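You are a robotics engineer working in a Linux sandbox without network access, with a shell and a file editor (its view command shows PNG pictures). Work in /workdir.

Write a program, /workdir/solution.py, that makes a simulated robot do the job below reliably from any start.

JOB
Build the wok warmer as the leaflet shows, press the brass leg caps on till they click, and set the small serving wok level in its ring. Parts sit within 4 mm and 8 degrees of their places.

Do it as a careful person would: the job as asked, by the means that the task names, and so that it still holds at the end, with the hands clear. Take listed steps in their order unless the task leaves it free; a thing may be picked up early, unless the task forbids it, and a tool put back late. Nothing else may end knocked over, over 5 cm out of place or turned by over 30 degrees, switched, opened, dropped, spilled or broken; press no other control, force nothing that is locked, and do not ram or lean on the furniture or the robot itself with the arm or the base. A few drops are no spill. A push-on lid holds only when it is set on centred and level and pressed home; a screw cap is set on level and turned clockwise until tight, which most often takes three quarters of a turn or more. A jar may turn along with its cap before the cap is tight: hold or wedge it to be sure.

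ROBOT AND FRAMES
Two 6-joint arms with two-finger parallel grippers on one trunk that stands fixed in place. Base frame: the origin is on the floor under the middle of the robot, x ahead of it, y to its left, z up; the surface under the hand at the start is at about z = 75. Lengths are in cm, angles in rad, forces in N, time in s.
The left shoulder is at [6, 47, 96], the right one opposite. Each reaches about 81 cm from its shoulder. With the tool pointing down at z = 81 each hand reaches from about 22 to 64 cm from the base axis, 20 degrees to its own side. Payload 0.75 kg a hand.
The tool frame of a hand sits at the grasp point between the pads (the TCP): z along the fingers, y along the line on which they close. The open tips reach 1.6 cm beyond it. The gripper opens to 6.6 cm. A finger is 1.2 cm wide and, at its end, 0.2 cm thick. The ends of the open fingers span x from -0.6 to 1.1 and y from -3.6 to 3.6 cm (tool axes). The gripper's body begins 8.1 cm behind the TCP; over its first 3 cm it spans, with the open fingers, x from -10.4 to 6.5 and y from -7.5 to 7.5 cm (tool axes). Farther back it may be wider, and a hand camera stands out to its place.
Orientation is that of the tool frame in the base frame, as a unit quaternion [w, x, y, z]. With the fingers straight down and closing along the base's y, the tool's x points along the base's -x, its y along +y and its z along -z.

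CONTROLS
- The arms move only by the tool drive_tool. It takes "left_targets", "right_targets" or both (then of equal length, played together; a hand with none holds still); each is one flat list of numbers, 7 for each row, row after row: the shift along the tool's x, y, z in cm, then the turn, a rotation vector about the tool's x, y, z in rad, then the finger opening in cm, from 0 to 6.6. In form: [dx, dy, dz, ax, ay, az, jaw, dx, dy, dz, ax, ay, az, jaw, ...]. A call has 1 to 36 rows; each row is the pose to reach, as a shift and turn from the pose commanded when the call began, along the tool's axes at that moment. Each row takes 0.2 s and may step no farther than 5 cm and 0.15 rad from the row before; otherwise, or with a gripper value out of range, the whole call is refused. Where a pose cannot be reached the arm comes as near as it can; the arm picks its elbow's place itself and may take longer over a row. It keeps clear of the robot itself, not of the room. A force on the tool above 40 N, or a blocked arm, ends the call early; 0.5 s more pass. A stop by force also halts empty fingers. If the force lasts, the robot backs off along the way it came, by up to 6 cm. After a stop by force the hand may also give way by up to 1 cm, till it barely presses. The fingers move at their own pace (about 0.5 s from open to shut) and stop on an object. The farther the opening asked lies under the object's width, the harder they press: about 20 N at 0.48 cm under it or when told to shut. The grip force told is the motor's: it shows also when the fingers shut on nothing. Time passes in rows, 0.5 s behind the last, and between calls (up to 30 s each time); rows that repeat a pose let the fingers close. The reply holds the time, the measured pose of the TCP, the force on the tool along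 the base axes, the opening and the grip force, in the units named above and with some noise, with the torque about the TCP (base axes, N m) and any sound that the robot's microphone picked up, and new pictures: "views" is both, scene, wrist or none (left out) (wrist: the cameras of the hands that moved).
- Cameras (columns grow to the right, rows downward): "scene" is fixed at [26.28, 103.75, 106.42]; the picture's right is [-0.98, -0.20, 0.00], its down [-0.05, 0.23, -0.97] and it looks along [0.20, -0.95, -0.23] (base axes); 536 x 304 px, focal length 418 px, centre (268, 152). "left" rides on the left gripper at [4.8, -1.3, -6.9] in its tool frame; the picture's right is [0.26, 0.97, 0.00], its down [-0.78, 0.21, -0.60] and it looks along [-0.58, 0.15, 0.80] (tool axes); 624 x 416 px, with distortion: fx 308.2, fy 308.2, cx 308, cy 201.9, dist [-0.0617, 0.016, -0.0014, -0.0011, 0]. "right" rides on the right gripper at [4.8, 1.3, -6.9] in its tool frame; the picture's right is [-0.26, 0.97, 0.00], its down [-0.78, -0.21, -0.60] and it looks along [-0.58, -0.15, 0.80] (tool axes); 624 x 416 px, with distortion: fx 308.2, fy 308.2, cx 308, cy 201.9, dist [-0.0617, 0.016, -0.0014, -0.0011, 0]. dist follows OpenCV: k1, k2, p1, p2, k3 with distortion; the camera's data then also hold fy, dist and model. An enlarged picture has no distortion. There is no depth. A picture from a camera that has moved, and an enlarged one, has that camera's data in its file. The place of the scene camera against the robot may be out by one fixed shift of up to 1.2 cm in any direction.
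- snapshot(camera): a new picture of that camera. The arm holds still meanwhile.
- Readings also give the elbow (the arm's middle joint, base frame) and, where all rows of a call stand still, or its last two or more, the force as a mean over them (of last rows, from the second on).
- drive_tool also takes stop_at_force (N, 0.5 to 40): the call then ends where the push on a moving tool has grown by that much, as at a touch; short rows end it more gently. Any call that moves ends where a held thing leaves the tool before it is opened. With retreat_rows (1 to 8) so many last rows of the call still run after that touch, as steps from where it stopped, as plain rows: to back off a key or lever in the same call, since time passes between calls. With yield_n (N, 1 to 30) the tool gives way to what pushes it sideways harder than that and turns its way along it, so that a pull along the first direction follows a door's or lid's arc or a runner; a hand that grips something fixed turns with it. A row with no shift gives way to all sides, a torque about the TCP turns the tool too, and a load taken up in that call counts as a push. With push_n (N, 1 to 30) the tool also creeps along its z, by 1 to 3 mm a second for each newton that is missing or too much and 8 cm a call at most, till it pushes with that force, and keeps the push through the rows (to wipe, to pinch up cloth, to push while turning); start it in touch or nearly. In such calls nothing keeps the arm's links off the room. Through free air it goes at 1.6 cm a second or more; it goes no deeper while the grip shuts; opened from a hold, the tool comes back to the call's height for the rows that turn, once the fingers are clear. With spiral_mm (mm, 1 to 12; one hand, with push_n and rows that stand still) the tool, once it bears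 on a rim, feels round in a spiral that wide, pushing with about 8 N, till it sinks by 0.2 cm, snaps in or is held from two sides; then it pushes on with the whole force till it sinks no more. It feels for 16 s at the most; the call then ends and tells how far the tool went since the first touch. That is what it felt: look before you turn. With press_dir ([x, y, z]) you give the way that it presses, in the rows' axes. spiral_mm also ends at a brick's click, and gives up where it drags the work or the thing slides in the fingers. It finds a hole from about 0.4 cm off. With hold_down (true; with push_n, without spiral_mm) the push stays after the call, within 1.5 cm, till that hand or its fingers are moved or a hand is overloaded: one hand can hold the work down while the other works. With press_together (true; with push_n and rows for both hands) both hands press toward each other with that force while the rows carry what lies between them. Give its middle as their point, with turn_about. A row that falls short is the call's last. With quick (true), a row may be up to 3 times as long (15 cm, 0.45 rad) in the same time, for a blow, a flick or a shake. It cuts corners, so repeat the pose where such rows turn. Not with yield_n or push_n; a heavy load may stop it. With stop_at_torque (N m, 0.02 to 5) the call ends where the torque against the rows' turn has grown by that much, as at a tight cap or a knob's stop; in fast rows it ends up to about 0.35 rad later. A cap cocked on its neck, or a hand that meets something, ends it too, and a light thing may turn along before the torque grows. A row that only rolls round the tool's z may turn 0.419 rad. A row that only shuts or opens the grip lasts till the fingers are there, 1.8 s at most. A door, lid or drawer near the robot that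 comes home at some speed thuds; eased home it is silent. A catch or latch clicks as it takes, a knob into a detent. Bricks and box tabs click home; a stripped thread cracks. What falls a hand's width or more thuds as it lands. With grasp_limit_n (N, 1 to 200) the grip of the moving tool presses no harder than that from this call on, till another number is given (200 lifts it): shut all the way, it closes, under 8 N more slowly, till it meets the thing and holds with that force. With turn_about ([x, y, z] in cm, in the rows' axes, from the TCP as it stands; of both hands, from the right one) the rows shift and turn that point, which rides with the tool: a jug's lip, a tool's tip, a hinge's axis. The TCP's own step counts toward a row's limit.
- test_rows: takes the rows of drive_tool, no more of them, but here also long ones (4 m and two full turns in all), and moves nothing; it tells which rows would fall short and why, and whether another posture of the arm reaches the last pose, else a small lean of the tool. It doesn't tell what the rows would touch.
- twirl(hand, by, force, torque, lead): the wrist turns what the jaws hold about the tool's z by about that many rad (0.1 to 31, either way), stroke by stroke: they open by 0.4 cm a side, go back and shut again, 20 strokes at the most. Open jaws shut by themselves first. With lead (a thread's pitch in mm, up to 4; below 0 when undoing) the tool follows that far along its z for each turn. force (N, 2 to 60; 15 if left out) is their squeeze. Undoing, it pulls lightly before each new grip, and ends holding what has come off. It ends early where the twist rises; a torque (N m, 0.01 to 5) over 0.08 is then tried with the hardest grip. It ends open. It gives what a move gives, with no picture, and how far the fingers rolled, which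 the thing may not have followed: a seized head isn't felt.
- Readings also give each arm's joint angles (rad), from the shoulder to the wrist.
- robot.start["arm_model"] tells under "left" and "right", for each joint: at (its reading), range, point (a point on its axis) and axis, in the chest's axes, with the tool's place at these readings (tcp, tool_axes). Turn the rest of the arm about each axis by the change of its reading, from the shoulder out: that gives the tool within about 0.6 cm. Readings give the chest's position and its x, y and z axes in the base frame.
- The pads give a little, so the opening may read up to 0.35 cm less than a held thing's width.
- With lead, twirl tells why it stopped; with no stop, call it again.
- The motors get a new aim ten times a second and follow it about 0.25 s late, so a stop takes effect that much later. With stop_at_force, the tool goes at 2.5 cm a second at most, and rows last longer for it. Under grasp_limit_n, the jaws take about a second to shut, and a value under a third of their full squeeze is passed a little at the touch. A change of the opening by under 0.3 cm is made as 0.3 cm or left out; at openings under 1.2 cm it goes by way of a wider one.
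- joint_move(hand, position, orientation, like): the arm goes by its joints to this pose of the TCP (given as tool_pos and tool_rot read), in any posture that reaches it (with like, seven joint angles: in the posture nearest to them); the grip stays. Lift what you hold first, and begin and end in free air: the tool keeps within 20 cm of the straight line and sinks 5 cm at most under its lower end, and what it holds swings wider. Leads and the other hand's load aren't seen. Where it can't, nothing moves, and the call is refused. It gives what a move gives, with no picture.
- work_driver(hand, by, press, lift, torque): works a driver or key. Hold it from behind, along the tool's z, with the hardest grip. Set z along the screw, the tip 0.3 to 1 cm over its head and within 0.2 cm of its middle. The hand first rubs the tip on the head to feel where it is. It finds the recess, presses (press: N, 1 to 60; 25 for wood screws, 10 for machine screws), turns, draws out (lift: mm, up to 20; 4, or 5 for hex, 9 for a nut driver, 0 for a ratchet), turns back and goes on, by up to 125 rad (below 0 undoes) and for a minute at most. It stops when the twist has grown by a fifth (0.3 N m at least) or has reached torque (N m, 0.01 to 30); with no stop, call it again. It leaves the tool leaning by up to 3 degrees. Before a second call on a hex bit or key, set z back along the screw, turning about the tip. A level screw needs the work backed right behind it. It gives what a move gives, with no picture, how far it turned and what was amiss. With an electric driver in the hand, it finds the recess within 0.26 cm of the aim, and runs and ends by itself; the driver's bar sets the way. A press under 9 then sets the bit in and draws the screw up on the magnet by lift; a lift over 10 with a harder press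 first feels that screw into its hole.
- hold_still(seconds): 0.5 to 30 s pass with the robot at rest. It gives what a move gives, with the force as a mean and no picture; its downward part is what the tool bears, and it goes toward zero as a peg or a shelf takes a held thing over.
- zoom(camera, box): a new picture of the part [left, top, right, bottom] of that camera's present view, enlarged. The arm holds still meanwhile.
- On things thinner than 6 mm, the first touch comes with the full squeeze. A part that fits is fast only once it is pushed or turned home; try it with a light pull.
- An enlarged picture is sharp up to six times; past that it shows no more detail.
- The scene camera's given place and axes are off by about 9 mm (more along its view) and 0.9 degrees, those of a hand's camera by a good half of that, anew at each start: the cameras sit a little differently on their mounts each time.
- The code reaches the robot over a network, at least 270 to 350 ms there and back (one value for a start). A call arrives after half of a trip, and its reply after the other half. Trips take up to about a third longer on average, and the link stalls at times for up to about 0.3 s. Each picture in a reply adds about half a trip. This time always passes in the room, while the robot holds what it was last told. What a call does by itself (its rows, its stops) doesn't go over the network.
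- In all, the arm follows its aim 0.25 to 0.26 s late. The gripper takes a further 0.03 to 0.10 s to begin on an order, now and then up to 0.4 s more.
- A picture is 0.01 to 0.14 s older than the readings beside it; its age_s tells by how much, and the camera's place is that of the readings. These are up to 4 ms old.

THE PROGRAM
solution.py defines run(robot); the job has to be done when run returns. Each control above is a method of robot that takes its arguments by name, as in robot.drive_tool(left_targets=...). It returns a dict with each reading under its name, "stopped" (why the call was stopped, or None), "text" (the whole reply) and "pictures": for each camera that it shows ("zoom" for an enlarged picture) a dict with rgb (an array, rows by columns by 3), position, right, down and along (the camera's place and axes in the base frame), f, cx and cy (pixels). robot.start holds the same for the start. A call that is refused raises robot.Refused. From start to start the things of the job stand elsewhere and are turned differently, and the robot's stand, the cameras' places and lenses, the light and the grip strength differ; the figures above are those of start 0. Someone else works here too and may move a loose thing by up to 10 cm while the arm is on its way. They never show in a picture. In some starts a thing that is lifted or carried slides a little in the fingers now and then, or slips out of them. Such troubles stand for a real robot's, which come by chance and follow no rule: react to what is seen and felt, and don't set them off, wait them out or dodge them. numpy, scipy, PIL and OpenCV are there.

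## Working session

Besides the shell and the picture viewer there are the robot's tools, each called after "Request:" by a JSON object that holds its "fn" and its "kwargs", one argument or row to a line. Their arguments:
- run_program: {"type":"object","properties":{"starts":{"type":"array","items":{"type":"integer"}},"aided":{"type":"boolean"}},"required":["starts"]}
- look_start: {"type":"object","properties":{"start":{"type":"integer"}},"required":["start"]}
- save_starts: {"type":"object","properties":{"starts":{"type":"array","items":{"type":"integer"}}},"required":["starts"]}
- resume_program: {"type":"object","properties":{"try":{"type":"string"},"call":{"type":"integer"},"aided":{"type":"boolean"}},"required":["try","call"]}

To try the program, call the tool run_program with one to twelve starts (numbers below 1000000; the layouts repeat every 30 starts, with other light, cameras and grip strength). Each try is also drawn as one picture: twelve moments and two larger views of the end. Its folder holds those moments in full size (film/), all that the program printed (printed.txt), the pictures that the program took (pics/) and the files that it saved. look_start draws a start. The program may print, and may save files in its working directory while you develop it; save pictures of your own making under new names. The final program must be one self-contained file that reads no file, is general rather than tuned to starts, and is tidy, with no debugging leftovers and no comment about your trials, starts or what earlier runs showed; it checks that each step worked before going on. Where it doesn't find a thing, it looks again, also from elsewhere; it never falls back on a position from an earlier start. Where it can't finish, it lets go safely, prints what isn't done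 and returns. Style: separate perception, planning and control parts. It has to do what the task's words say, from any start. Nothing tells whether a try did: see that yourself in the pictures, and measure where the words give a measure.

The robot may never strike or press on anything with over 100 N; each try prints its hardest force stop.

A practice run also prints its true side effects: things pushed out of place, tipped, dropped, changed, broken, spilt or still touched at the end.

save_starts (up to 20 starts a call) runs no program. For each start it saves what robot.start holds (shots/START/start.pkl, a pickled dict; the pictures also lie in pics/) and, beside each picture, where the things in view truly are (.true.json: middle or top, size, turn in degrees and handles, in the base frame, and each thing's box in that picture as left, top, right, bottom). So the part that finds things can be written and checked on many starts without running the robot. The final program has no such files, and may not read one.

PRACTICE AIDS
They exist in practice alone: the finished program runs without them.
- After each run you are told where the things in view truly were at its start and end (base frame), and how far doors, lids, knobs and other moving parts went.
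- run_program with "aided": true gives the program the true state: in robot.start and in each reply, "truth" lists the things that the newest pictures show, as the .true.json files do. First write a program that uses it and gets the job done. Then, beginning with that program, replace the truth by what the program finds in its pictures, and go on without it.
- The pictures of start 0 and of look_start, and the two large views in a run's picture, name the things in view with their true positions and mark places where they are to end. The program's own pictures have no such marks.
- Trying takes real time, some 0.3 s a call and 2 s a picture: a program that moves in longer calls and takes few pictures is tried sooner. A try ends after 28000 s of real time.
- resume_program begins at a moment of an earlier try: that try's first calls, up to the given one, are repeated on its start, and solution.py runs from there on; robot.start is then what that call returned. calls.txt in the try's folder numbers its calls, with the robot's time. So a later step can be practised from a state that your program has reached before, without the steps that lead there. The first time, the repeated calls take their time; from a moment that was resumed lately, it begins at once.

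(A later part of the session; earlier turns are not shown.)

```bash
cd /workdir; wc -l src/*.py; ls dev; ls runs | tail -30
```

```text
    11 src/00_header.py
   154 src/10_geometry.py
   115 src/20_kinematics.py
   123 src/30_solids.py
   284 src/40_shapes.py
   186 src/50_vision.py
    37 src/52_search.py
   148 src/55_calibration.py
   181 src/60_control.py
   253 src/70_world.py
   126 src/72_grips.py
   236 src/74_planner.py
   196 src/75_scout.py
   138 src/76_inspector.py
   280 src/80_worker.py
   148 src/90_job.py
  2616 total
_e.py
_t.py
_u.py
a.txt
a2.py
a3.py
a4.py
a5.py
a6.py
a7.py
a8.py
a9.py
b.txt
c1.py
cal19.py
cal_006_start19.pkl
cap1.py
cap2.py
carve.npy
carve.py
chaos.py
cl.py
ct2.py
ctl1.py
data.py
e1.py
e2.py
e3.py
e4.py
e5.py
e6.py
ed.py
exp_base.py
g1.py
g2.py
g3.py
gam.py
gv.py
h1.py
hdr.py
kin0.py
layouts.py
lg.sh
lib.py
mask_left.png
mask_right.png
mk.py
mk.sh
pairs.py
pl1.py
pl2.py
pl3.py
plot.py
pv.py
q1.py
q2.py
q3.py
q4.py
q5.py
q6.py
q7.py
reach.py
rect8.py
rx.py
s1.py
shape_cap.pkl
shape_collar.pkl
shape_holder.pkl
shape_leg.pkl
shape_plate.pkl
sheet.py
sp.sh
sq.sh
st.py
sv.py
sv_a.txt
sv_b.txt
sw1.py
sw2.py
sw3.py
t1.py
t2.py
t3.py
t4.py
tail.py
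tr.py
tune.py
tune2.py
tune3.py
v1.py
v2.py
v3.py
v4.py
v5.py
v6.py
v7.py
vis0.py
w1.py
w2.py
world_0.pkl
world_1.pkl
world_11.pkl
world_18.pkl
world_2.pkl
world_21.pkl
world_25.pkl
world_26.pkl
world_27.pkl
world_28.pkl
world_6.pkl
world_9.pkl
018_start28
018_start3
018_start4
019_start21
019_start28
019_start3
020_start3
021_start3
022_start3
023_start3
024_start30
024_start31
024_start32
024_start33
024_start34
024_start35
024_start36
024_start37
024_start38
024_start39
024_start40
024_start41
025_start42
025_start43
025_start44
025_start45
025_start46
025_start47
025_start48
025_start49
```

```bash
cd /workdir/src; cat 00_header.py 10_geometry.py 20_kinematics.py 30_solids.py 40_shapes.py
```

```text
"""Builds the wok warmer as its leaflet shows, presses the leg caps on and sets the wok in its ring."""

from contextlib import suppress
from dataclasses import dataclass
from functools import cached_property
from itertools import islice

import cv2
import numpy as np
from scipy.spatial import ConvexHull, cKDTree
from scipy.spatial.transform import Rotation
# ----------------------------------------------------------------------------
# Geometry: poses are 4 x 4 matrices, lengths in cm, angles in rad
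# ----------------------------------------------------------------------------

UP = np.array([0.0, 0.0, 1.0])


def unit(v):
    v = np.asarray(v, float)
    return v / (np.linalg.norm(v, axis=-1, keepdims=True) + 1e-12)


def wrap(angle, period=2 * np.pi):
    return (angle + period / 2) % period - period / 2


def heading(angle):
    return np.array([np.cos(angle), np.sin(angle), 0.0])


def azimuth(v):
    return np.arctan2(v[1], v[0])


def angle_between(a, b):
    return np.arccos(np.clip(unit(a) @ unit(b), -1, 1))


def pose(position=(0, 0, 0), rotation=None):
    T = np.eye(4)
    T[:3, 3] = position
    if rotation is not None:
        T[:3, :3] = rotation
    return T


def shift(x=0.0, y=0.0, z=0.0):
    return pose((x, y, z))


def turn(vector):
    return pose(rotation=cv2.Rodrigues(np.asarray(vector, float))[0])


def turn_x(a):
    c, s = np.cos(a), np.sin(a)
    return np.array([[1, 0, 0, 0], [0, c, -s, 0], [0, s, c, 0], [0, 0, 0, 1.0]])


def turn_y(a):
    c, s = np.cos(a), np.sin(a)
    return np.array([[c, 0, s, 0], [0, 1, 0, 0], [-s, 0, c, 0], [0, 0, 0, 1.0]])


def turn_z(a):
    c, s = np.cos(a), np.sin(a)
    return np.array([[c, -s, 0, 0], [s, c, 0, 0], [0, 0, 1, 0], [0, 0, 0, 1.0]])


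def rotation_vector(T):
    return Rotation.from_matrix(T[:3, :3]).as_rotvec()


def inverse(T):
    return pose(-T[:3, :3].T @ T[:3, 3], T[:3, :3].T)


def apply(T, points):
    """The points moved by a pose, or by each of an array of poses."""
    return np.asarray(points) @ np.swapaxes(T[..., :3, :3], -1, -2) + (T[:3, 3] if T.ndim == 2 else T[..., None, :3, 3])


def twisted(T, twist):
    """T shifted by twist[:3] and turned about its own origin by twist[3:], in base axes."""
    return pose(T[:3, 3] + twist[:3], turn(twist[3:])[:3, :3] @ T[:3, :3])


def difference(T, origin):
    """The twist that takes `origin` to T."""
    return np.r_[T[:3, 3] - origin[:3, 3], rotation_vector(T @ inverse(origin))]


def level_distance(a, b):
    return np.linalg.norm(np.asarray(a)[..., :2] - np.asarray(b)[..., :2], axis=-1)


def turns_about_z(count):
    return np.array([turn_z(2 * np.pi * k / count) for k in range(count)])


def raised(T, height):
    return shift(z=height) @ T


def frame(position, z_axis, x_hint=(1.0, 0.0, 0.0)):
    """The pose with this z axis whose x axis lies nearest to the hint."""
    z = unit(z_axis)
    y = np.cross(z, x_hint)
    y = unit(y if np.linalg.norm(y) > 1e-6 else np.cross(z, (0.0, 1.0, 0.0)))
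    return pose(position, np.stack([np.cross(y, z), y, z], 1))


def tilt_of(T):
    return angle_between(T[:3, 2], UP)


def yaw_of(T):
    return azimuth(T[:3, 0])


def tool_pose(position, facing, pitch=0.0):
    """A hand that points down, its camera looking toward `facing`, its tips swung ahead by `pitch`."""
    return pose(position) @ turn_z(facing) @ turn_y(np.pi - pitch)


def transfer(origin, point):
    """The matrix that restates a twist about `origin` as one about `point`."""
    A = np.eye(6)
    A[:3, 3:] = np.cross(np.eye(3), np.asarray(point) - origin).T
    return A


def freedom(shifts, turns, axes=np.eye(4), pivot=None, origin=None):
    """Six twists of one standard deviation each, along and about `axes`; the turns go about `pivot`."""
    A = np.kron(np.eye(2), axes[:3, :3]) * np.r_[np.broadcast_to(shifts, 3), np.broadcast_to(turns, 3)]
    return A if pivot is None else transfer(pivot, origin) @ A


def circle(radius, count, centre=(0.0, 0.0, 0.0)):
    """Points of a level circle, with their tangents and outward normals."""
    angles = (np.arange(count) + 0.5) * 2 * np.pi / count
    outward = np.stack([np.cos(angles), np.sin(angles), 0 * angles], 1)
    return centre + radius * outward, np.cross(UP, outward), outward


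def segment(a, b, count):
    """Points of a straight line, with their tangents."""
    a, b = np.asarray(a, float), np.asarray(b, float)
    return a + (b - a) * ((np.arange(count) + 0.5) / count)[:, None], np.tile(unit(b - a), (count, 1))


def grid(*axes):
    return np.stack(np.meshgrid(*axes, indexing="ij"), -1).reshape(-1, len(axes)).astype(float)


def thinned(points, count):
    return points[::len(points) // count + 1]


def straight(A, B, step=1.5):
    """Poses from A (left out) to B along a line."""
    twist = difference(B, A)
    count = int(np.ceil(max(np.linalg.norm(twist[:3]) / step, np.linalg.norm(twist[3:]) / 0.08, 1e-6)))
    return np.array([twisted(A, twist * (k + 1) / count) for k in range(count)])
# ----------------------------------------------------------------------------
# Kinematics of one arm, and its calibration
# ----------------------------------------------------------------------------

class Kinematics:
    """Nominal chain of an arm plus the errors found by calibration.

    `errors` holds six joint offsets, a twist of the camera on the hand and a
    twist of the whole arm about the middle of the work area.
    """

    UPPER, ELBOW_OFFSET, FOREARM, HAND = 30.0, 5.955, 30.0, 19.97
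    WORK_CENTRE = np.array([42.0, 0.0, 78.0])
    ERROR_SPREAD = np.array([0.02, 0.015, 0.015, 0.05, 0.04, 0.04,
                             0.4, 0.4, 0.4, 0.012, 0.012, 0.012,
                             0.6, 0.6, 0.6, 0.006, 0.006, 0.006])

    def __init__(self, side, start):
        model = start["arm_model"][side]
        self.sign = 1 if side == "right" else -1
        self.shoulder = np.array(model["point"][1]) + np.round(start["chest position"])
        self.low, self.high = np.delete(np.array(model["range"]), 2, 0).T
        self.side = side
        self.given_mount = inverse(given_tool_pose(start, side)) @ given_camera_pose(start["pictures"][side])
        self.set_errors(np.zeros(18))

    def set_errors(self, errors):
        self.errors = np.array(errors, float)
        self.offsets = self.errors[:6]
        self.mount = twisted(self.given_mount, self.errors[6:12])
        centre = pose(self.WORK_CENTRE)
        self.placing = twisted(centre, self.errors[12:]) @ inverse(centre)

    def links(self, q):
        """The nominal frames behind each of the six joints."""
        s = self.sign
        waist = pose(self.shoulder) @ turn_z(s * q[0])
        upper = waist @ turn_y(q[1])
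        fore = upper @ shift(self.ELBOW_OFFSET, 0, self.UPPER) @ turn_y(q[2])
        rolled = fore @ shift(z=self.FOREARM) @ turn_z(s * q[3])
        bent = rolled @ turn_y(q[4])
        return waist, upper, fore, rolled, bent, bent @ turn_z(s * q[5])

    def forward(self, q):
        return self.links(q)[-1] @ shift(z=self.HAND)

    def jacobian(self, q, point):
        """Motion of a point of the hand and turn of the hand for each joint (6 x 6)."""
        links = self.links(q)
        axes = np.array([T[:3, 1] if k in (1, 2, 4) else self.sign * T[:3, 2] for k, T in enumerate(links)])
        origins = np.array([T[:3, 3] for T in links])
        return np.vstack([np.cross(axes, point - origins).T, axes.T])

    def backward(self, T):
        """Nominal joint angles (elbow up) for tool poses T (..., 4, 4); NaN beyond full stretch."""
        R = T[..., :3, :3]
        wrist = T[..., :3, 3] - self.HAND * R[..., 2] - self.shoulder
        x, y, z = wrist[..., 0], wrist[..., 1], wrist[..., 2]
        upper, crank = np.hypot(self.UPPER, self.ELBOW_OFFSET), np.arctan2(self.ELBOW_OFFSET, self.UPPER)
        cosine = (x * x + y * y + z * z - upper ** 2 - self.FOREARM ** 2) / (2 * upper * self.FOREARM)
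        bend = np.arccos(np.where(np.abs(cosine) < 1, cosine, np.nan))
        waist = np.arctan2(y, x)
        lean = (np.arctan2(np.hypot(x, y), z) - crank
                - np.arctan2(self.FOREARM * np.sin(bend), upper + self.FOREARM * np.cos(bend)))
        cw, sw, cf, sf = np.cos(waist), np.sin(waist), np.cos(lean + bend + crank), np.sin(lean + bend + crank)
        forearm_axes = np.stack([np.stack([cw * cf, sw * cf, -sf], -1), np.stack([-sw, cw, 0 * cw], -1),
                                 np.stack([cw * sf, sw * sf, cf], -1)], -2)
        M = forearm_axes @ R
        return np.stack([self.sign * waist, lean, bend + crank,
                         self.sign * np.arctan2(M[..., 1, 2], M[..., 0, 2]),
                         np.arccos(np.clip(M[..., 2, 2], -1, 1)),
                         self.sign * np.arctan2(M[..., 2, 1], -M[..., 2, 0])], -1)

    def tool(self, q):
        """Where the hand truly is at these joint readings."""
        return self.placing @ self.forward(q + self.offsets)

    def camera(self, q):
        return self.tool(q) @ self.mount

    def joints(self, T):
        """The joint readings at which the hand truly is at T."""
        return self.backward(inverse(self.placing) @ T) - self.offsets

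    def joints_of_reply(self, reply):
        """Joint readings, sharpened with the finer reading of the tool's pose."""
        q = np.delete(reply[self.side + "_joint angles"], 2)
        T = self.forward(q)
        weights = np.repeat([1 / 0.01, 1 / 0.0006], 3)
        A = np.vstack([self.jacobian(q, T[:3, 3]) * weights[:, None], np.eye(6) / 0.0007])
        b = np.r_[difference(given_tool_pose(reply, self.side), T) * weights, np.zeros(6)]
        return q + np.linalg.lstsq(A, b, rcond=None)[0]

    def error_jacobian(self, q, point):
        """Motion of a point that rides with the camera, and its turn, for each of the errors (6 x 18)."""
        tool_axes = np.kron(np.eye(2), self.tool(q)[:3, :3])
        return np.hstack([self.jacobian(q + self.offsets, apply(inverse(self.placing), point)),
                          transfer(self.camera(q)[:3, 3], point) @ tool_axes, transfer(self.WORK_CENTRE, point)])

    def slack(self, T):
        """How far (rad) the poses T are from a joint's end or a singular posture; below 0 is out of reach."""
        q = self.joints(T)
        margins = np.concatenate([q - self.low, self.high - q, q[..., 2:3] - 0.3, q[..., 4:5] - 0.25,
                                  2.2 - np.abs(q[..., 3:4]), 1.45 - np.abs(q[..., :1]), 2.5 - q[..., 2:3]], -1)
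        return np.nan_to_num(margins.min(-1), nan=-1.0)


def given_camera_pose(picture):
    u, _, v = np.linalg.svd(np.array([picture["right"], picture["down"], picture["along"]], float).T)
    return pose(picture["position"], u @ v)


def given_tool_pose(reply, side):
    w, x, y, z = reply[side + "_tool_rot"]
    return pose(reply[side + "_tool_pos"], Rotation.from_quat([x, y, z, w]).as_matrix())
# ----------------------------------------------------------------------------
# Solids: what can be touched, and what hides other things from a camera
# ----------------------------------------------------------------------------

class Hull:
    """The convex solid round some corners."""

    def __init__(self, corners):
        self.corners = np.asarray(corners, float)
        bevels = unit([d for d in grid(*[(-1, 0, 1)] * 3) if 0 < np.abs(d).sum() < 3])
        normals = np.unique(np.vstack([ConvexHull(self.corners).equations[:, :3], bevels]).round(3) + 0.0, axis=0)
        self.normals, self.limits = normals, (self.corners @ normals.T).max(0)

    def distance(self, points):
        return (points @ self.normals.T - self.limits).max(-1)

    def hides(self, eye, points, margin=0.0):
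        at_eye = self.normals @ eye - self.limits - margin
        at_points = points @ self.normals.T - self.limits - margin
        crossing = at_eye / (at_eye - at_points + 1e-12)
        enters = np.where(at_eye > 0, np.where(at_points < 0, crossing, 2.0), 0.0).max(-1)
        leaves = np.where((at_eye <= 0) & (at_points > 0), crossing, 1.0).min(-1)
        return enters < leaves

    def surface(self, spacing):
        low, high = self.corners.min(0), self.corners.max(0)
        points = grid(*[np.linspace(a, b, int((b - a) / spacing) + 2) for a, b in zip(low, high)])
        return points[np.abs(self.distance(points)) < 0.01]


def box(x, y, z):
    return Hull(grid(x, y, z))


class Lathe:
    """A solid turned about z from a closed profile of (radius, height), listed anticlockwise."""

    def __init__(self, *profile):
        self.starts = np.array(profile, float)
        self.steps = np.roll(self.starts, -1, 0) - self.starts
        self.normals = unit(self.steps[:, ::-1] * (1, -1))

    def hides(self, eye, points, margin=0.0):
        rays = unit(eye - points)
        (r, z), (dr, dz) = self.starts.T, self.steps.T
        reach, slope = dz * r + dr * (points[:, 2:] - z), dr * rays[:, 2:]
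        a = dz ** 2 * (rays[:, :2] ** 2).sum(1, keepdims=True) - slope ** 2
        b = dz ** 2 * (points[:, :2] * rays[:, :2]).sum(1, keepdims=True) - reach * slope
        c = dz ** 2 * (points[:, :2] ** 2).sum(1, keepdims=True) - reach ** 2
        root = np.sqrt(np.maximum(b * b - a * c, 0))
        t = np.stack([-b - root, -b + root]) / np.where(np.abs(a) < 1e-12, 1e-12, a)
        hits = points[:, None] + t[..., None] * rays[:, None]
        offsets = np.stack([np.hypot(hits[..., 0], hits[..., 1]), hits[..., 2]], -1) - self.starts
        along = (offsets * self.steps).sum(-1) / (self.steps ** 2).sum(-1)
        on_face = (np.abs((offsets * self.normals).sum(-1)) < 1e-3) & (along >= 0) & (along <= 1)
        return (on_face & (t > 0.04) & (t < np.linalg.norm(eye - points, axis=1)[:, None])).any((0, 2))

    def surface(self, spacing):
        rings = [start + step * k for start, step in zip(self.starts, self.steps)
                 for k in np.linspace(0, 1, int(np.linalg.norm(step) / spacing) + 1, endpoint=False)]
        return np.vstack([circle(r, int(2 * np.pi * r / spacing) + 4, (0, 0, z))[0] for r, z in rings])

    def outline(self, eye, spacing):
        """Creases and contours as (points, tangents, outward normals, whether it is a contour)."""
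        found = []
        for k, ((r, z), (dr, dz), after) in enumerate(zip(self.starts, self.steps, self.normals)):
            before = self.normals[k - 1]
            if r > 0:
                points, tangents, outward = circle(r, max(int(2 * np.pi * r / spacing), 14), (0, 0, z))
                first, second = (n[0] * outward + n[1] * UP for n in (before, after))
                front = [((eye - points) * n).sum(1) > 0 for n in (first, second)]
                convex = before[0] * after[1] - before[1] * after[0] > 0
                contour = (front[0] != front[1]) & convex
                keep = contour | (front[0] & front[1] & (before @ after < 0.85))
                found.append([a[keep] for a in (points, tangents, unit(first + second), contour)])
            lever = after[0] * np.hypot(eye[0], eye[1])
            height = after @ (r, z - eye[2])
< truncated lines 358-360 >
...(-1, 1):
                    outward = heading(azimuth(eye) + side * np.arccos(height / lever))
                    ends = r * outward + z * UP, (r + dr) * outward + (z + dz) * UP
                    found.append([*segment(*ends, count), np.tile(after[0] * outward + after[1] * UP, (count, 1)),
                                  np.ones(count, bool)])
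        points, tangents, normals, contour = (np.concatenate(a) for a in zip(*found))
        seen = ~self.hides(eye, points + 0.02 * normals)
        return points[seen], tangents[seen], normals[seen], contour[seen]


class Hand:
    """The gripper's shape in its tool frame. The middle of the fingertips is not quite on the tool's axis."""

    TIP_X, TIP_Z, WIDEST = 0.35, 1.63, 6.6
    FINGER = Hull(np.vstack([grid((-0.17, 0.87), (-0.07, 0.08), (TIP_Z,)), grid((-2.9, 2.0), (0.45, 2.2), (-3.3,)),
                             grid((-3.2, 3.0), (0.6, 2.7), (-4.8,)), grid((-2.2, 2.2), (0.6, 3.0), (-7.4,))]))
    BODY = (box((-2.2, 2.2), (-7.6, 7.6), (-9.9, -7.3)), box((-2.6, 2.6), (-2.6, 2.6), (-22.0, -9.9)),
            box((-10.5, -2.0), (-3.2, 3.2), (-13.6, -9.4)))
    CAMERA = box((2.0, 6.7), (-2.6, 2.6), (-9.4, -6.9))
    MIRROR = np.diag([1.0, -1.0, 1.0, 1.0])

    @classmethod
    def fingers(cls, opening):
        return [(side @ shift(y=opening / 2), cls.FINGER) for side in (np.eye(4), cls.MIRROR)]

    @classmethod
    def solids(cls, opening):
        return cls.fingers(opening) + [(np.eye(4), hull) for hull in (*cls.BODY, cls.CAMERA)]

    @classmethod
    def corners(cls, opening):
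        return np.vstack([apply(place, hull.corners) for place, hull in cls.solids(opening)])


def moved(T, solids):
    return [(T @ place, solid) for place, solid in solids]


def hidden(solids, eye, points, margin=0.0):
    result = np.zeros(len(points), bool)
    for place, solid in solids:
        back = inverse(place)
        result |= solid.hides(apply(back, eye), apply(back, points), margin)
    return result
# ----------------------------------------------------------------------------
# The parts' shapes. Each has its origin in the middle of its underside, z up
# ----------------------------------------------------------------------------

# Directions in (log red, log green, log blue) in which a material differs from its surroundings.
ANY = np.zeros(3)
DARK = -np.ones(3) / 3
BRASS = np.array([0.8, 0.0, -0.8])
BLUE = np.array([-0.6, 0.0, 0.6])
GREEN = np.array([-1.0, 1.0, 0.0])
WOOD = np.array([1.0, 0.0, -1.0])


def edges(points, tangents, outward, tint):
    """Rows of 12 numbers: points of an edge, its direction, its outer side and the tint of its inner side."""
    return np.hstack([points, tangents, *(np.broadcast_to(a, points.shape) for a in (outward, tint))])


def moved_edges(T, rows):
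    return edges(apply(T, rows[:, :3]), rows[:, 3:6] @ T[:3, :3].T, rows[:, 6:9] @ T[:3, :3].T, rows[:, 9:])


class Shape:
    """A rigid thing as cameras and hands meet it. It is the same after each `FOLD`th part of a turn about z."""

    FOLD = 1

    def __init__(self, name, solids, tint):
        self.name, self.solids, self.tint = name, solids, tint
        self.symmetries = turns_about_z(self.FOLD)
        self.cloud = np.vstack([apply(place, solid.surface(0.45)) for place, solid in solids])
        self.height = self.cloud[:, 2].max()
        self.middle = np.array([0.0, 0.0, self.height / 2])
        self.size = np.linalg.norm(self.cloud - self.middle, axis=1).max()
        self.spacing = 0.1 + self.size / 25
        self.faint = 0.1 if tint.any() else 0.04  # a contrast that only half counts as an edge of it

    def resting(self, turned):
        """The shape turned like this, lying on z = 0 with its middle over the origin."""
        middle = apply(turned, self.middle)
        return shift(-middle[0], -middle[1], -apply(turned, self.cloud)[:, 2].min()) @ turned

    def lying(self, count=12, tilt=np.pi / 2):
        return [self.resting(turned @ turn_x(tilt)) for turned in turns_about_z(count)]

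    def standing(self):
        return [np.eye(4)]

    def restings(self):
        """The ways in which it may come to rest on a flat floor."""
        return self.standing() + [self.resting(turn_x(np.pi))] + self.lying()

    def leanings(self):
        """The ways in which it may come to rest against something."""
        return self.lying(8, 0.35) + self.lying(12, 0.8)

    def lookalikes(self):
        """Turns about its middle that are hard to tell apart from afar."""
        return [np.eye(4)]


class Turned(Shape):
    FOLD = 24

    def __init__(self, name, tint, *profile):
        self.body = Lathe(*profile)
        self.radius = self.body.starts[:, 0].max()
        super().__init__(name, [(np.eye(4), self.body)], tint)

    def lookalikes(self):
        return [np.eye(4), turn_x(np.pi)]

    def outline(self, eye):
        points, tangents, normals, contour = self.body.outline(eye, self.spacing)
        return edges(points, tangents, normals, contour[:, None] * self.tint)


class Leg(Turned):
    def restings(self):
        return self.standing() + self.lying(6, 0.2) + self.lying(36)

    def leanings(self):
        return self.lying(14, 0.42) + self.lying(22, 0.7) + self.lying(28, 1.0) + self.lying(34, 1.3)


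class Cell(Turned):
    DOT = 0.825

    def outline(self, eye):
        dot = edges(*circle(self.DOT, 16, (0, 0, self.height)), -BLUE)
        return np.vstack([super().outline(eye), dot[:len(dot) * int(eye[2] > self.height)]])


class Cap(Turned):
    def lookalikes(self):
        tilts = ((0, 1), (0.5, 6), (1.05, 9), (np.pi / 2, 12), (2.1, 9), (2.6, 6), (np.pi, 1))
        return [turned @ turn_x(tilt) for tilt, count in tilts for turned in turns_about_z(count)]


class Ring(Turned):
    FOLD, HOLE = 4, 0.435

    def standing(self):
        """Flat, or on battens."""
        return [shift(z=z) @ turn_z(a) for z in (0, 1.2) for a in np.arange(4) * np.pi / 8]

    restings = standing

    def lookalikes(self):
        return turns_about_z(32)[:8]

    def outline(self, eye):
        face = self.height if eye[2] > self.height else 0.0
        holes = [edges(*circle(self.HOLE, 14, (x, y, face)), ANY) for x, y in Base.SOCKETS]
        return np.vstack([super().outline(eye), *holes])


class Wok(Turned):
    """The handles lie along x."""

    HANDLE = np.array([[7.75, -2.3, 4.77], [10.2, -2.1, 5.85], [11.0, -1.4, 5.87],
                       [11.0, 1.4, 5.87], [10.2, 2.1, 5.85], [7.75, 2.3, 4.77]])
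    RIVETS = grid((-7.72, 7.72), (-2.33, 2.33), (4.96,))
    FOLD, WIRE, RIVET = 2, 0.18, 0.115

    def standing(self):
        return [turn_z(a) for a in np.arange(10) * np.pi / 10]

    restings = lookalikes = standing

    def outline(self, eye):
        found = []
        for side in (-1, 1):
            for a, b in zip(self.HANDLE[:-1] * (side, 1, 1), self.HANDLE[1:] * (side, 1, 1)):
                points, tangents = segment(a, b, int(np.linalg.norm(b - a) / 0.4))
                across = unit(np.cross(tangents, eye - points))
                found += [edges(points + s * self.WIRE * across, tangents, s * across, ANY) for s in (-1, 1)]
        wires = np.vstack(found)
        found = [super().outline(eye), wires[~self.body.hides(eye, wires[:, :3])]]
        for rivet in self.RIVETS[~self.body.hides(eye, self.RIVETS * (0.96, 0.96, 1))]:
            found.append(moved_edges(frame(rivet, eye - rivet), edges(*circle(self.RIVET, 12), -DARK)))
        return np.vstack(found)


class Plate(Shape):
    """It stands in the x-z plane."""

    HALF_WIDTH, HALF_THICK, HEIGHT, CORNER, HOLE = 3.5, 0.15, 5.6, 0.5, 0.28
    FOLD, HOLES = 2, grid((-2.0, 0.0, 2.0), (0.0,), (2.0, 3.6))

    def __init__(self):
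        body = box((-self.HALF_WIDTH, self.HALF_WIDTH), (-self.HALF_THICK, self.HALF_THICK), (0, self.HEIGHT))
        super().__init__("wind plate", [(np.eye(4), body)], GREEN)
        inner = np.array([self.HALF_WIDTH, 0, self.HEIGHT / 2]) - (self.CORNER, 0, self.CORNER)
        rounded = circle(1, 12)[0][:, [0, 2, 1]]
        anchors, outward = [np.sign(rounded) * inner], [rounded]
        for out, along in (((1, 0, 0), (0, 0, 1)), ((0, 0, 1), (1, 0, 0))):
            for side in (np.array(out), -np.array(out)):
                anchors.append(segment((side - along) * inner, (side + along) * inner, 18)[0])
                outward.append(np.tile(side, (18, 1)))
        self.outward = np.vstack(outward)
        self.border = self.middle + np.vstack(anchors) + self.CORNER * self.outward

    def restings(self):
        return self.lying(24)[:12] + self.lying(24, 0)[:12]

    def leanings(self):
        return [self.resting(turned @ turn_x(tilt) @ on_edge) for turned in turns_about_z(20) for tilt in (0.3, 0.65, 1.0, 1.3)
                for on_edge in (np.eye(4), turn_y(np.pi / 2))]

    def outline(self, eye):
        face = np.array([0.0, np.copysign(1, eye[1]), 0.0])
        near, tangents = self.HALF_THICK * face, np.cross(self.outward, face)
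        facing = ((eye - self.border) * self.outward).sum(1) > 0
        found = [edges(self.border - near, tangents, self.outward - face, GREEN)[facing],
                 edges(self.border + near, tangents, self.outward + face, ~facing[:, None] * GREEN)]
        for hole in self.HOLES:
            points, tangents, outward = (a[:, [0, 2, 1]] for a in circle(self.HOLE, 10))
            sharp = (outward @ (eye - hole) > 0) & (unit(eye - hole) @ face > 0.6)
            found.append(edges(points + near + hole, tangents, outward, -GREEN)[sharp])
        return np.vstack(found)


class Base(Shape):
    """The slots lie toward +x, +y and -x; the side toward -y is open. The outline is the same on all four sides."""

    RADIUS, FLOOR, BEVELS = 9.8, 1.0, (0.215, 0.935)
    SOCKETS = grid((-5.5, 5.5), (-5.5, 5.5))
    SOCKET = (0.735, 1.12, FLOOR, 2.2)
    SEAT = (2.985, 3.27, FLOOR, 1.59)
    SIDES = turns_about_z(4) @ shift(5.8) @ turn_z(np.pi / 2)
    SLOTS, OPEN = SIDES[:3], 3
    SLOT_LENGTH, SLOT_MOUTH, SLOT_WIDTH, SLOT_TOP = 3.89, 0.35, 0.605, 2.05

    def __init__(self, detailed=True):
        disc = Lathe((0, 0), (self.RADIUS, 0), (self.RADIUS, self.FLOOR), (0, self.FLOOR))
        wall = box((-self.SLOT_LENGTH, self.SLOT_LENGTH), (self.SLOT_MOUTH, self.SLOT_WIDTH), (self.FLOOR, self.SLOT_TOP))
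        solids = [(np.eye(4), disc), (np.eye(4), tube(*self.SEAT))]
        solids += [(shift(x, y), tube(*self.SOCKET)) for x, y in self.SOCKETS]
        solids += [(slot @ turn_z(a), wall) for slot in self.SLOTS for a in (0, np.pi)]
        super().__init__("base", solids, DARK)
        found = []
        for centre, (inner, outer, _, top), count in [((0, 0), self.SEAT, 36)] + [(c, self.SOCKET, 14) for c in self.SOCKETS]:
            found += [edges(*circle(outer, count, (*centre, top)), -DARK), edges(*circle(inner, count, (*centre, top - 0.07)), DARK)]
        for slot in self.SIDES:
            for offset, tint in ((self.SLOT_WIDTH, -DARK), (self.SLOT_MOUTH, DARK)):
                for side in (-1, 1):
                    ends = apply(slot, [(x, side * offset, self.SLOT_TOP) for x in (-3.2, 3.2)])
                    found.append(edges(*segment(*ends, 8), side * slot[:3, 1], tint))
        self.details = np.vstack(found) if detailed else np.zeros((0, 12))

    def outline(self, eye):
        points, tangents, outward = circle(self.RADIUS, 100)
        points[:, 2] = np.where(((eye - points) * outward).sum(1) > 0, *self.BEVELS)
        return np.vstack([edges(points, tangents, outward, DARK), self.details])


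class Board(Shape):
    """A wooden board with racks on it; its length lies along x."""

    THICKNESS, RACK_TOP = 0.9, 2.1

    def __init__(self, name, length, width, racks):
        self.half = np.array([length, width]) / 2
        super().__init__(name, [(np.eye(4), box((-length / 2, length / 2), (-width / 2, width / 2), (0, self.THICKNESS)))]
                         + racks, WOOD)
        on_edge = (np.abs(self.cloud[:, :2]) > self.half - 0.01).any(1)
        self.cloud = self.cloud[self.cloud[:, 2] > self.THICKNESS + np.where(on_edge, -0.01, 0.01)]
        self.solids, self.faint = racks, 0.03

    def standing(self):
        return [turn_z(a) for a in np.linspace(-0.18, 0.18, 7)]

    def outline(self, eye):
        corners = np.array([(-1, -1, 0), (1, -1, 0), (1, 1, 0), (-1, 1, 0)]) * (*self.half, 0)
        found = []
        for a, b in zip(corners, np.roll(corners, -1, 0)):
            points, tangents = segment(a, b, 30)
            outward = np.cross(tangents[0], UP)
            found.append(edges(points + UP * self.THICKNESS * (outward @ (eye - a) < 0), tangents, outward, WOOD))
        return np.vstack(found)


class Assembly:
    """Shapes at fixed poses, as one shape for the cameras. Only the landmarks among them lend it their edges."""

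    def __init__(self, members, landmarks):
        self.members, self.landmarks = members, landmarks

    def outline(self, eye):
        found = []
        for k, (place, shape) in enumerate(self.members):
            if shape in self.landmarks:
                rows = moved_edges(place, shape.outline(apply(inverse(place), eye)))
                others = [solid for T, other in self.members[:k] + self.members[k + 1:] for solid in moved(T, other.solids)]
                found.append(rows[~hidden(others, eye, rows[:, :3])])
        return np.vstack(found)


def rack(half_length, half_width):
    return box((-half_length, half_length), (-half_width, half_width), (Board.THICKNESS, Board.RACK_TOP))


def tube(inner, outer, bottom, top):
    return Lathe((inner, bottom), (outer, bottom), (outer, top), (inner, top))


BASE = Base()
RIM = Base(detailed=False)
PLATE = Plate()
HOLDER = Turned("burner holder", ANY, (0, 0), (2.75, 0), (2.845, 0.1), (2.845, 2.6), (2.71, 2.6), (2.565, 2.4), (2.565, 0.3), (0, 0.3))
CELL = Cell("fuel cell", BLUE, (0, 0), (2.4, 0), (2.47, 0.1), (2.44, 3.4), (0, 3.4))
COLLAR = Turned("flame collar", BRASS, (2.72, 0), (2.84, 0), (2.84, 1.035), (2.69, 1.2), (0.99, 1.2), (0.99, 0.88), (2.57, 0.88), (2.57, 0.15))
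LEG = Leg("leg", ANY, (0, 0), (0.58, 0), (0.7, 0.12), (0.7, 7.8), (0.35, 7.8), (0.35, 9.0), (0.175, 9.4), (0, 9.4))
CAP = Cap("leg cap", BRASS, (0.49, 0), (0.8, 0), (0.8, 1.09), (0.69, 1.26), (0.5, 1.36), (0, 1.39), (0, 1.1), (0.4, 1.1), (0.4, 0.15))
RING = Ring("wok ring", DARK, (5.2, 0), (8.9, 0), (8.9, 0.55), (5.2, 0.55))
WOK = Wok("wok", ANY, (0, 0), (3.3, 0), (5.08, 0.8), (6.25, 1.8), (7.2, 3.0), (7.9, 4.2), (8.32, 5.39),
          (7.65, 4.3), (6.95, 3.15), (6.0, 2.0), (4.88, 1.03), (3.2, 0.28), (0, 0.28))

PLATE_RACKS = [shift(5, y, Board.THICKNESS) for y in (-7, 0, 7)]
LEG_RACKS = [shift(14, y, Board.THICKNESS) for y in (-9, -3, 3, 9)]
PARTS_BOARD = Board("parts board", 35, 27, [(shift(*T[:2, 3]), rack(4.0, 0.6)) for T in PLATE_RACKS]
                    + [(T, tube(0.78, 1.15, 0, Board.RACK_TOP - Board.THICKNESS)) for T in LEG_RACKS])
WOK_BOARD = Board("wok board", 39, 25, [(shift(-10, y), rack(8.9, 0.5)) for y in (-3.2, 3.2)])
```

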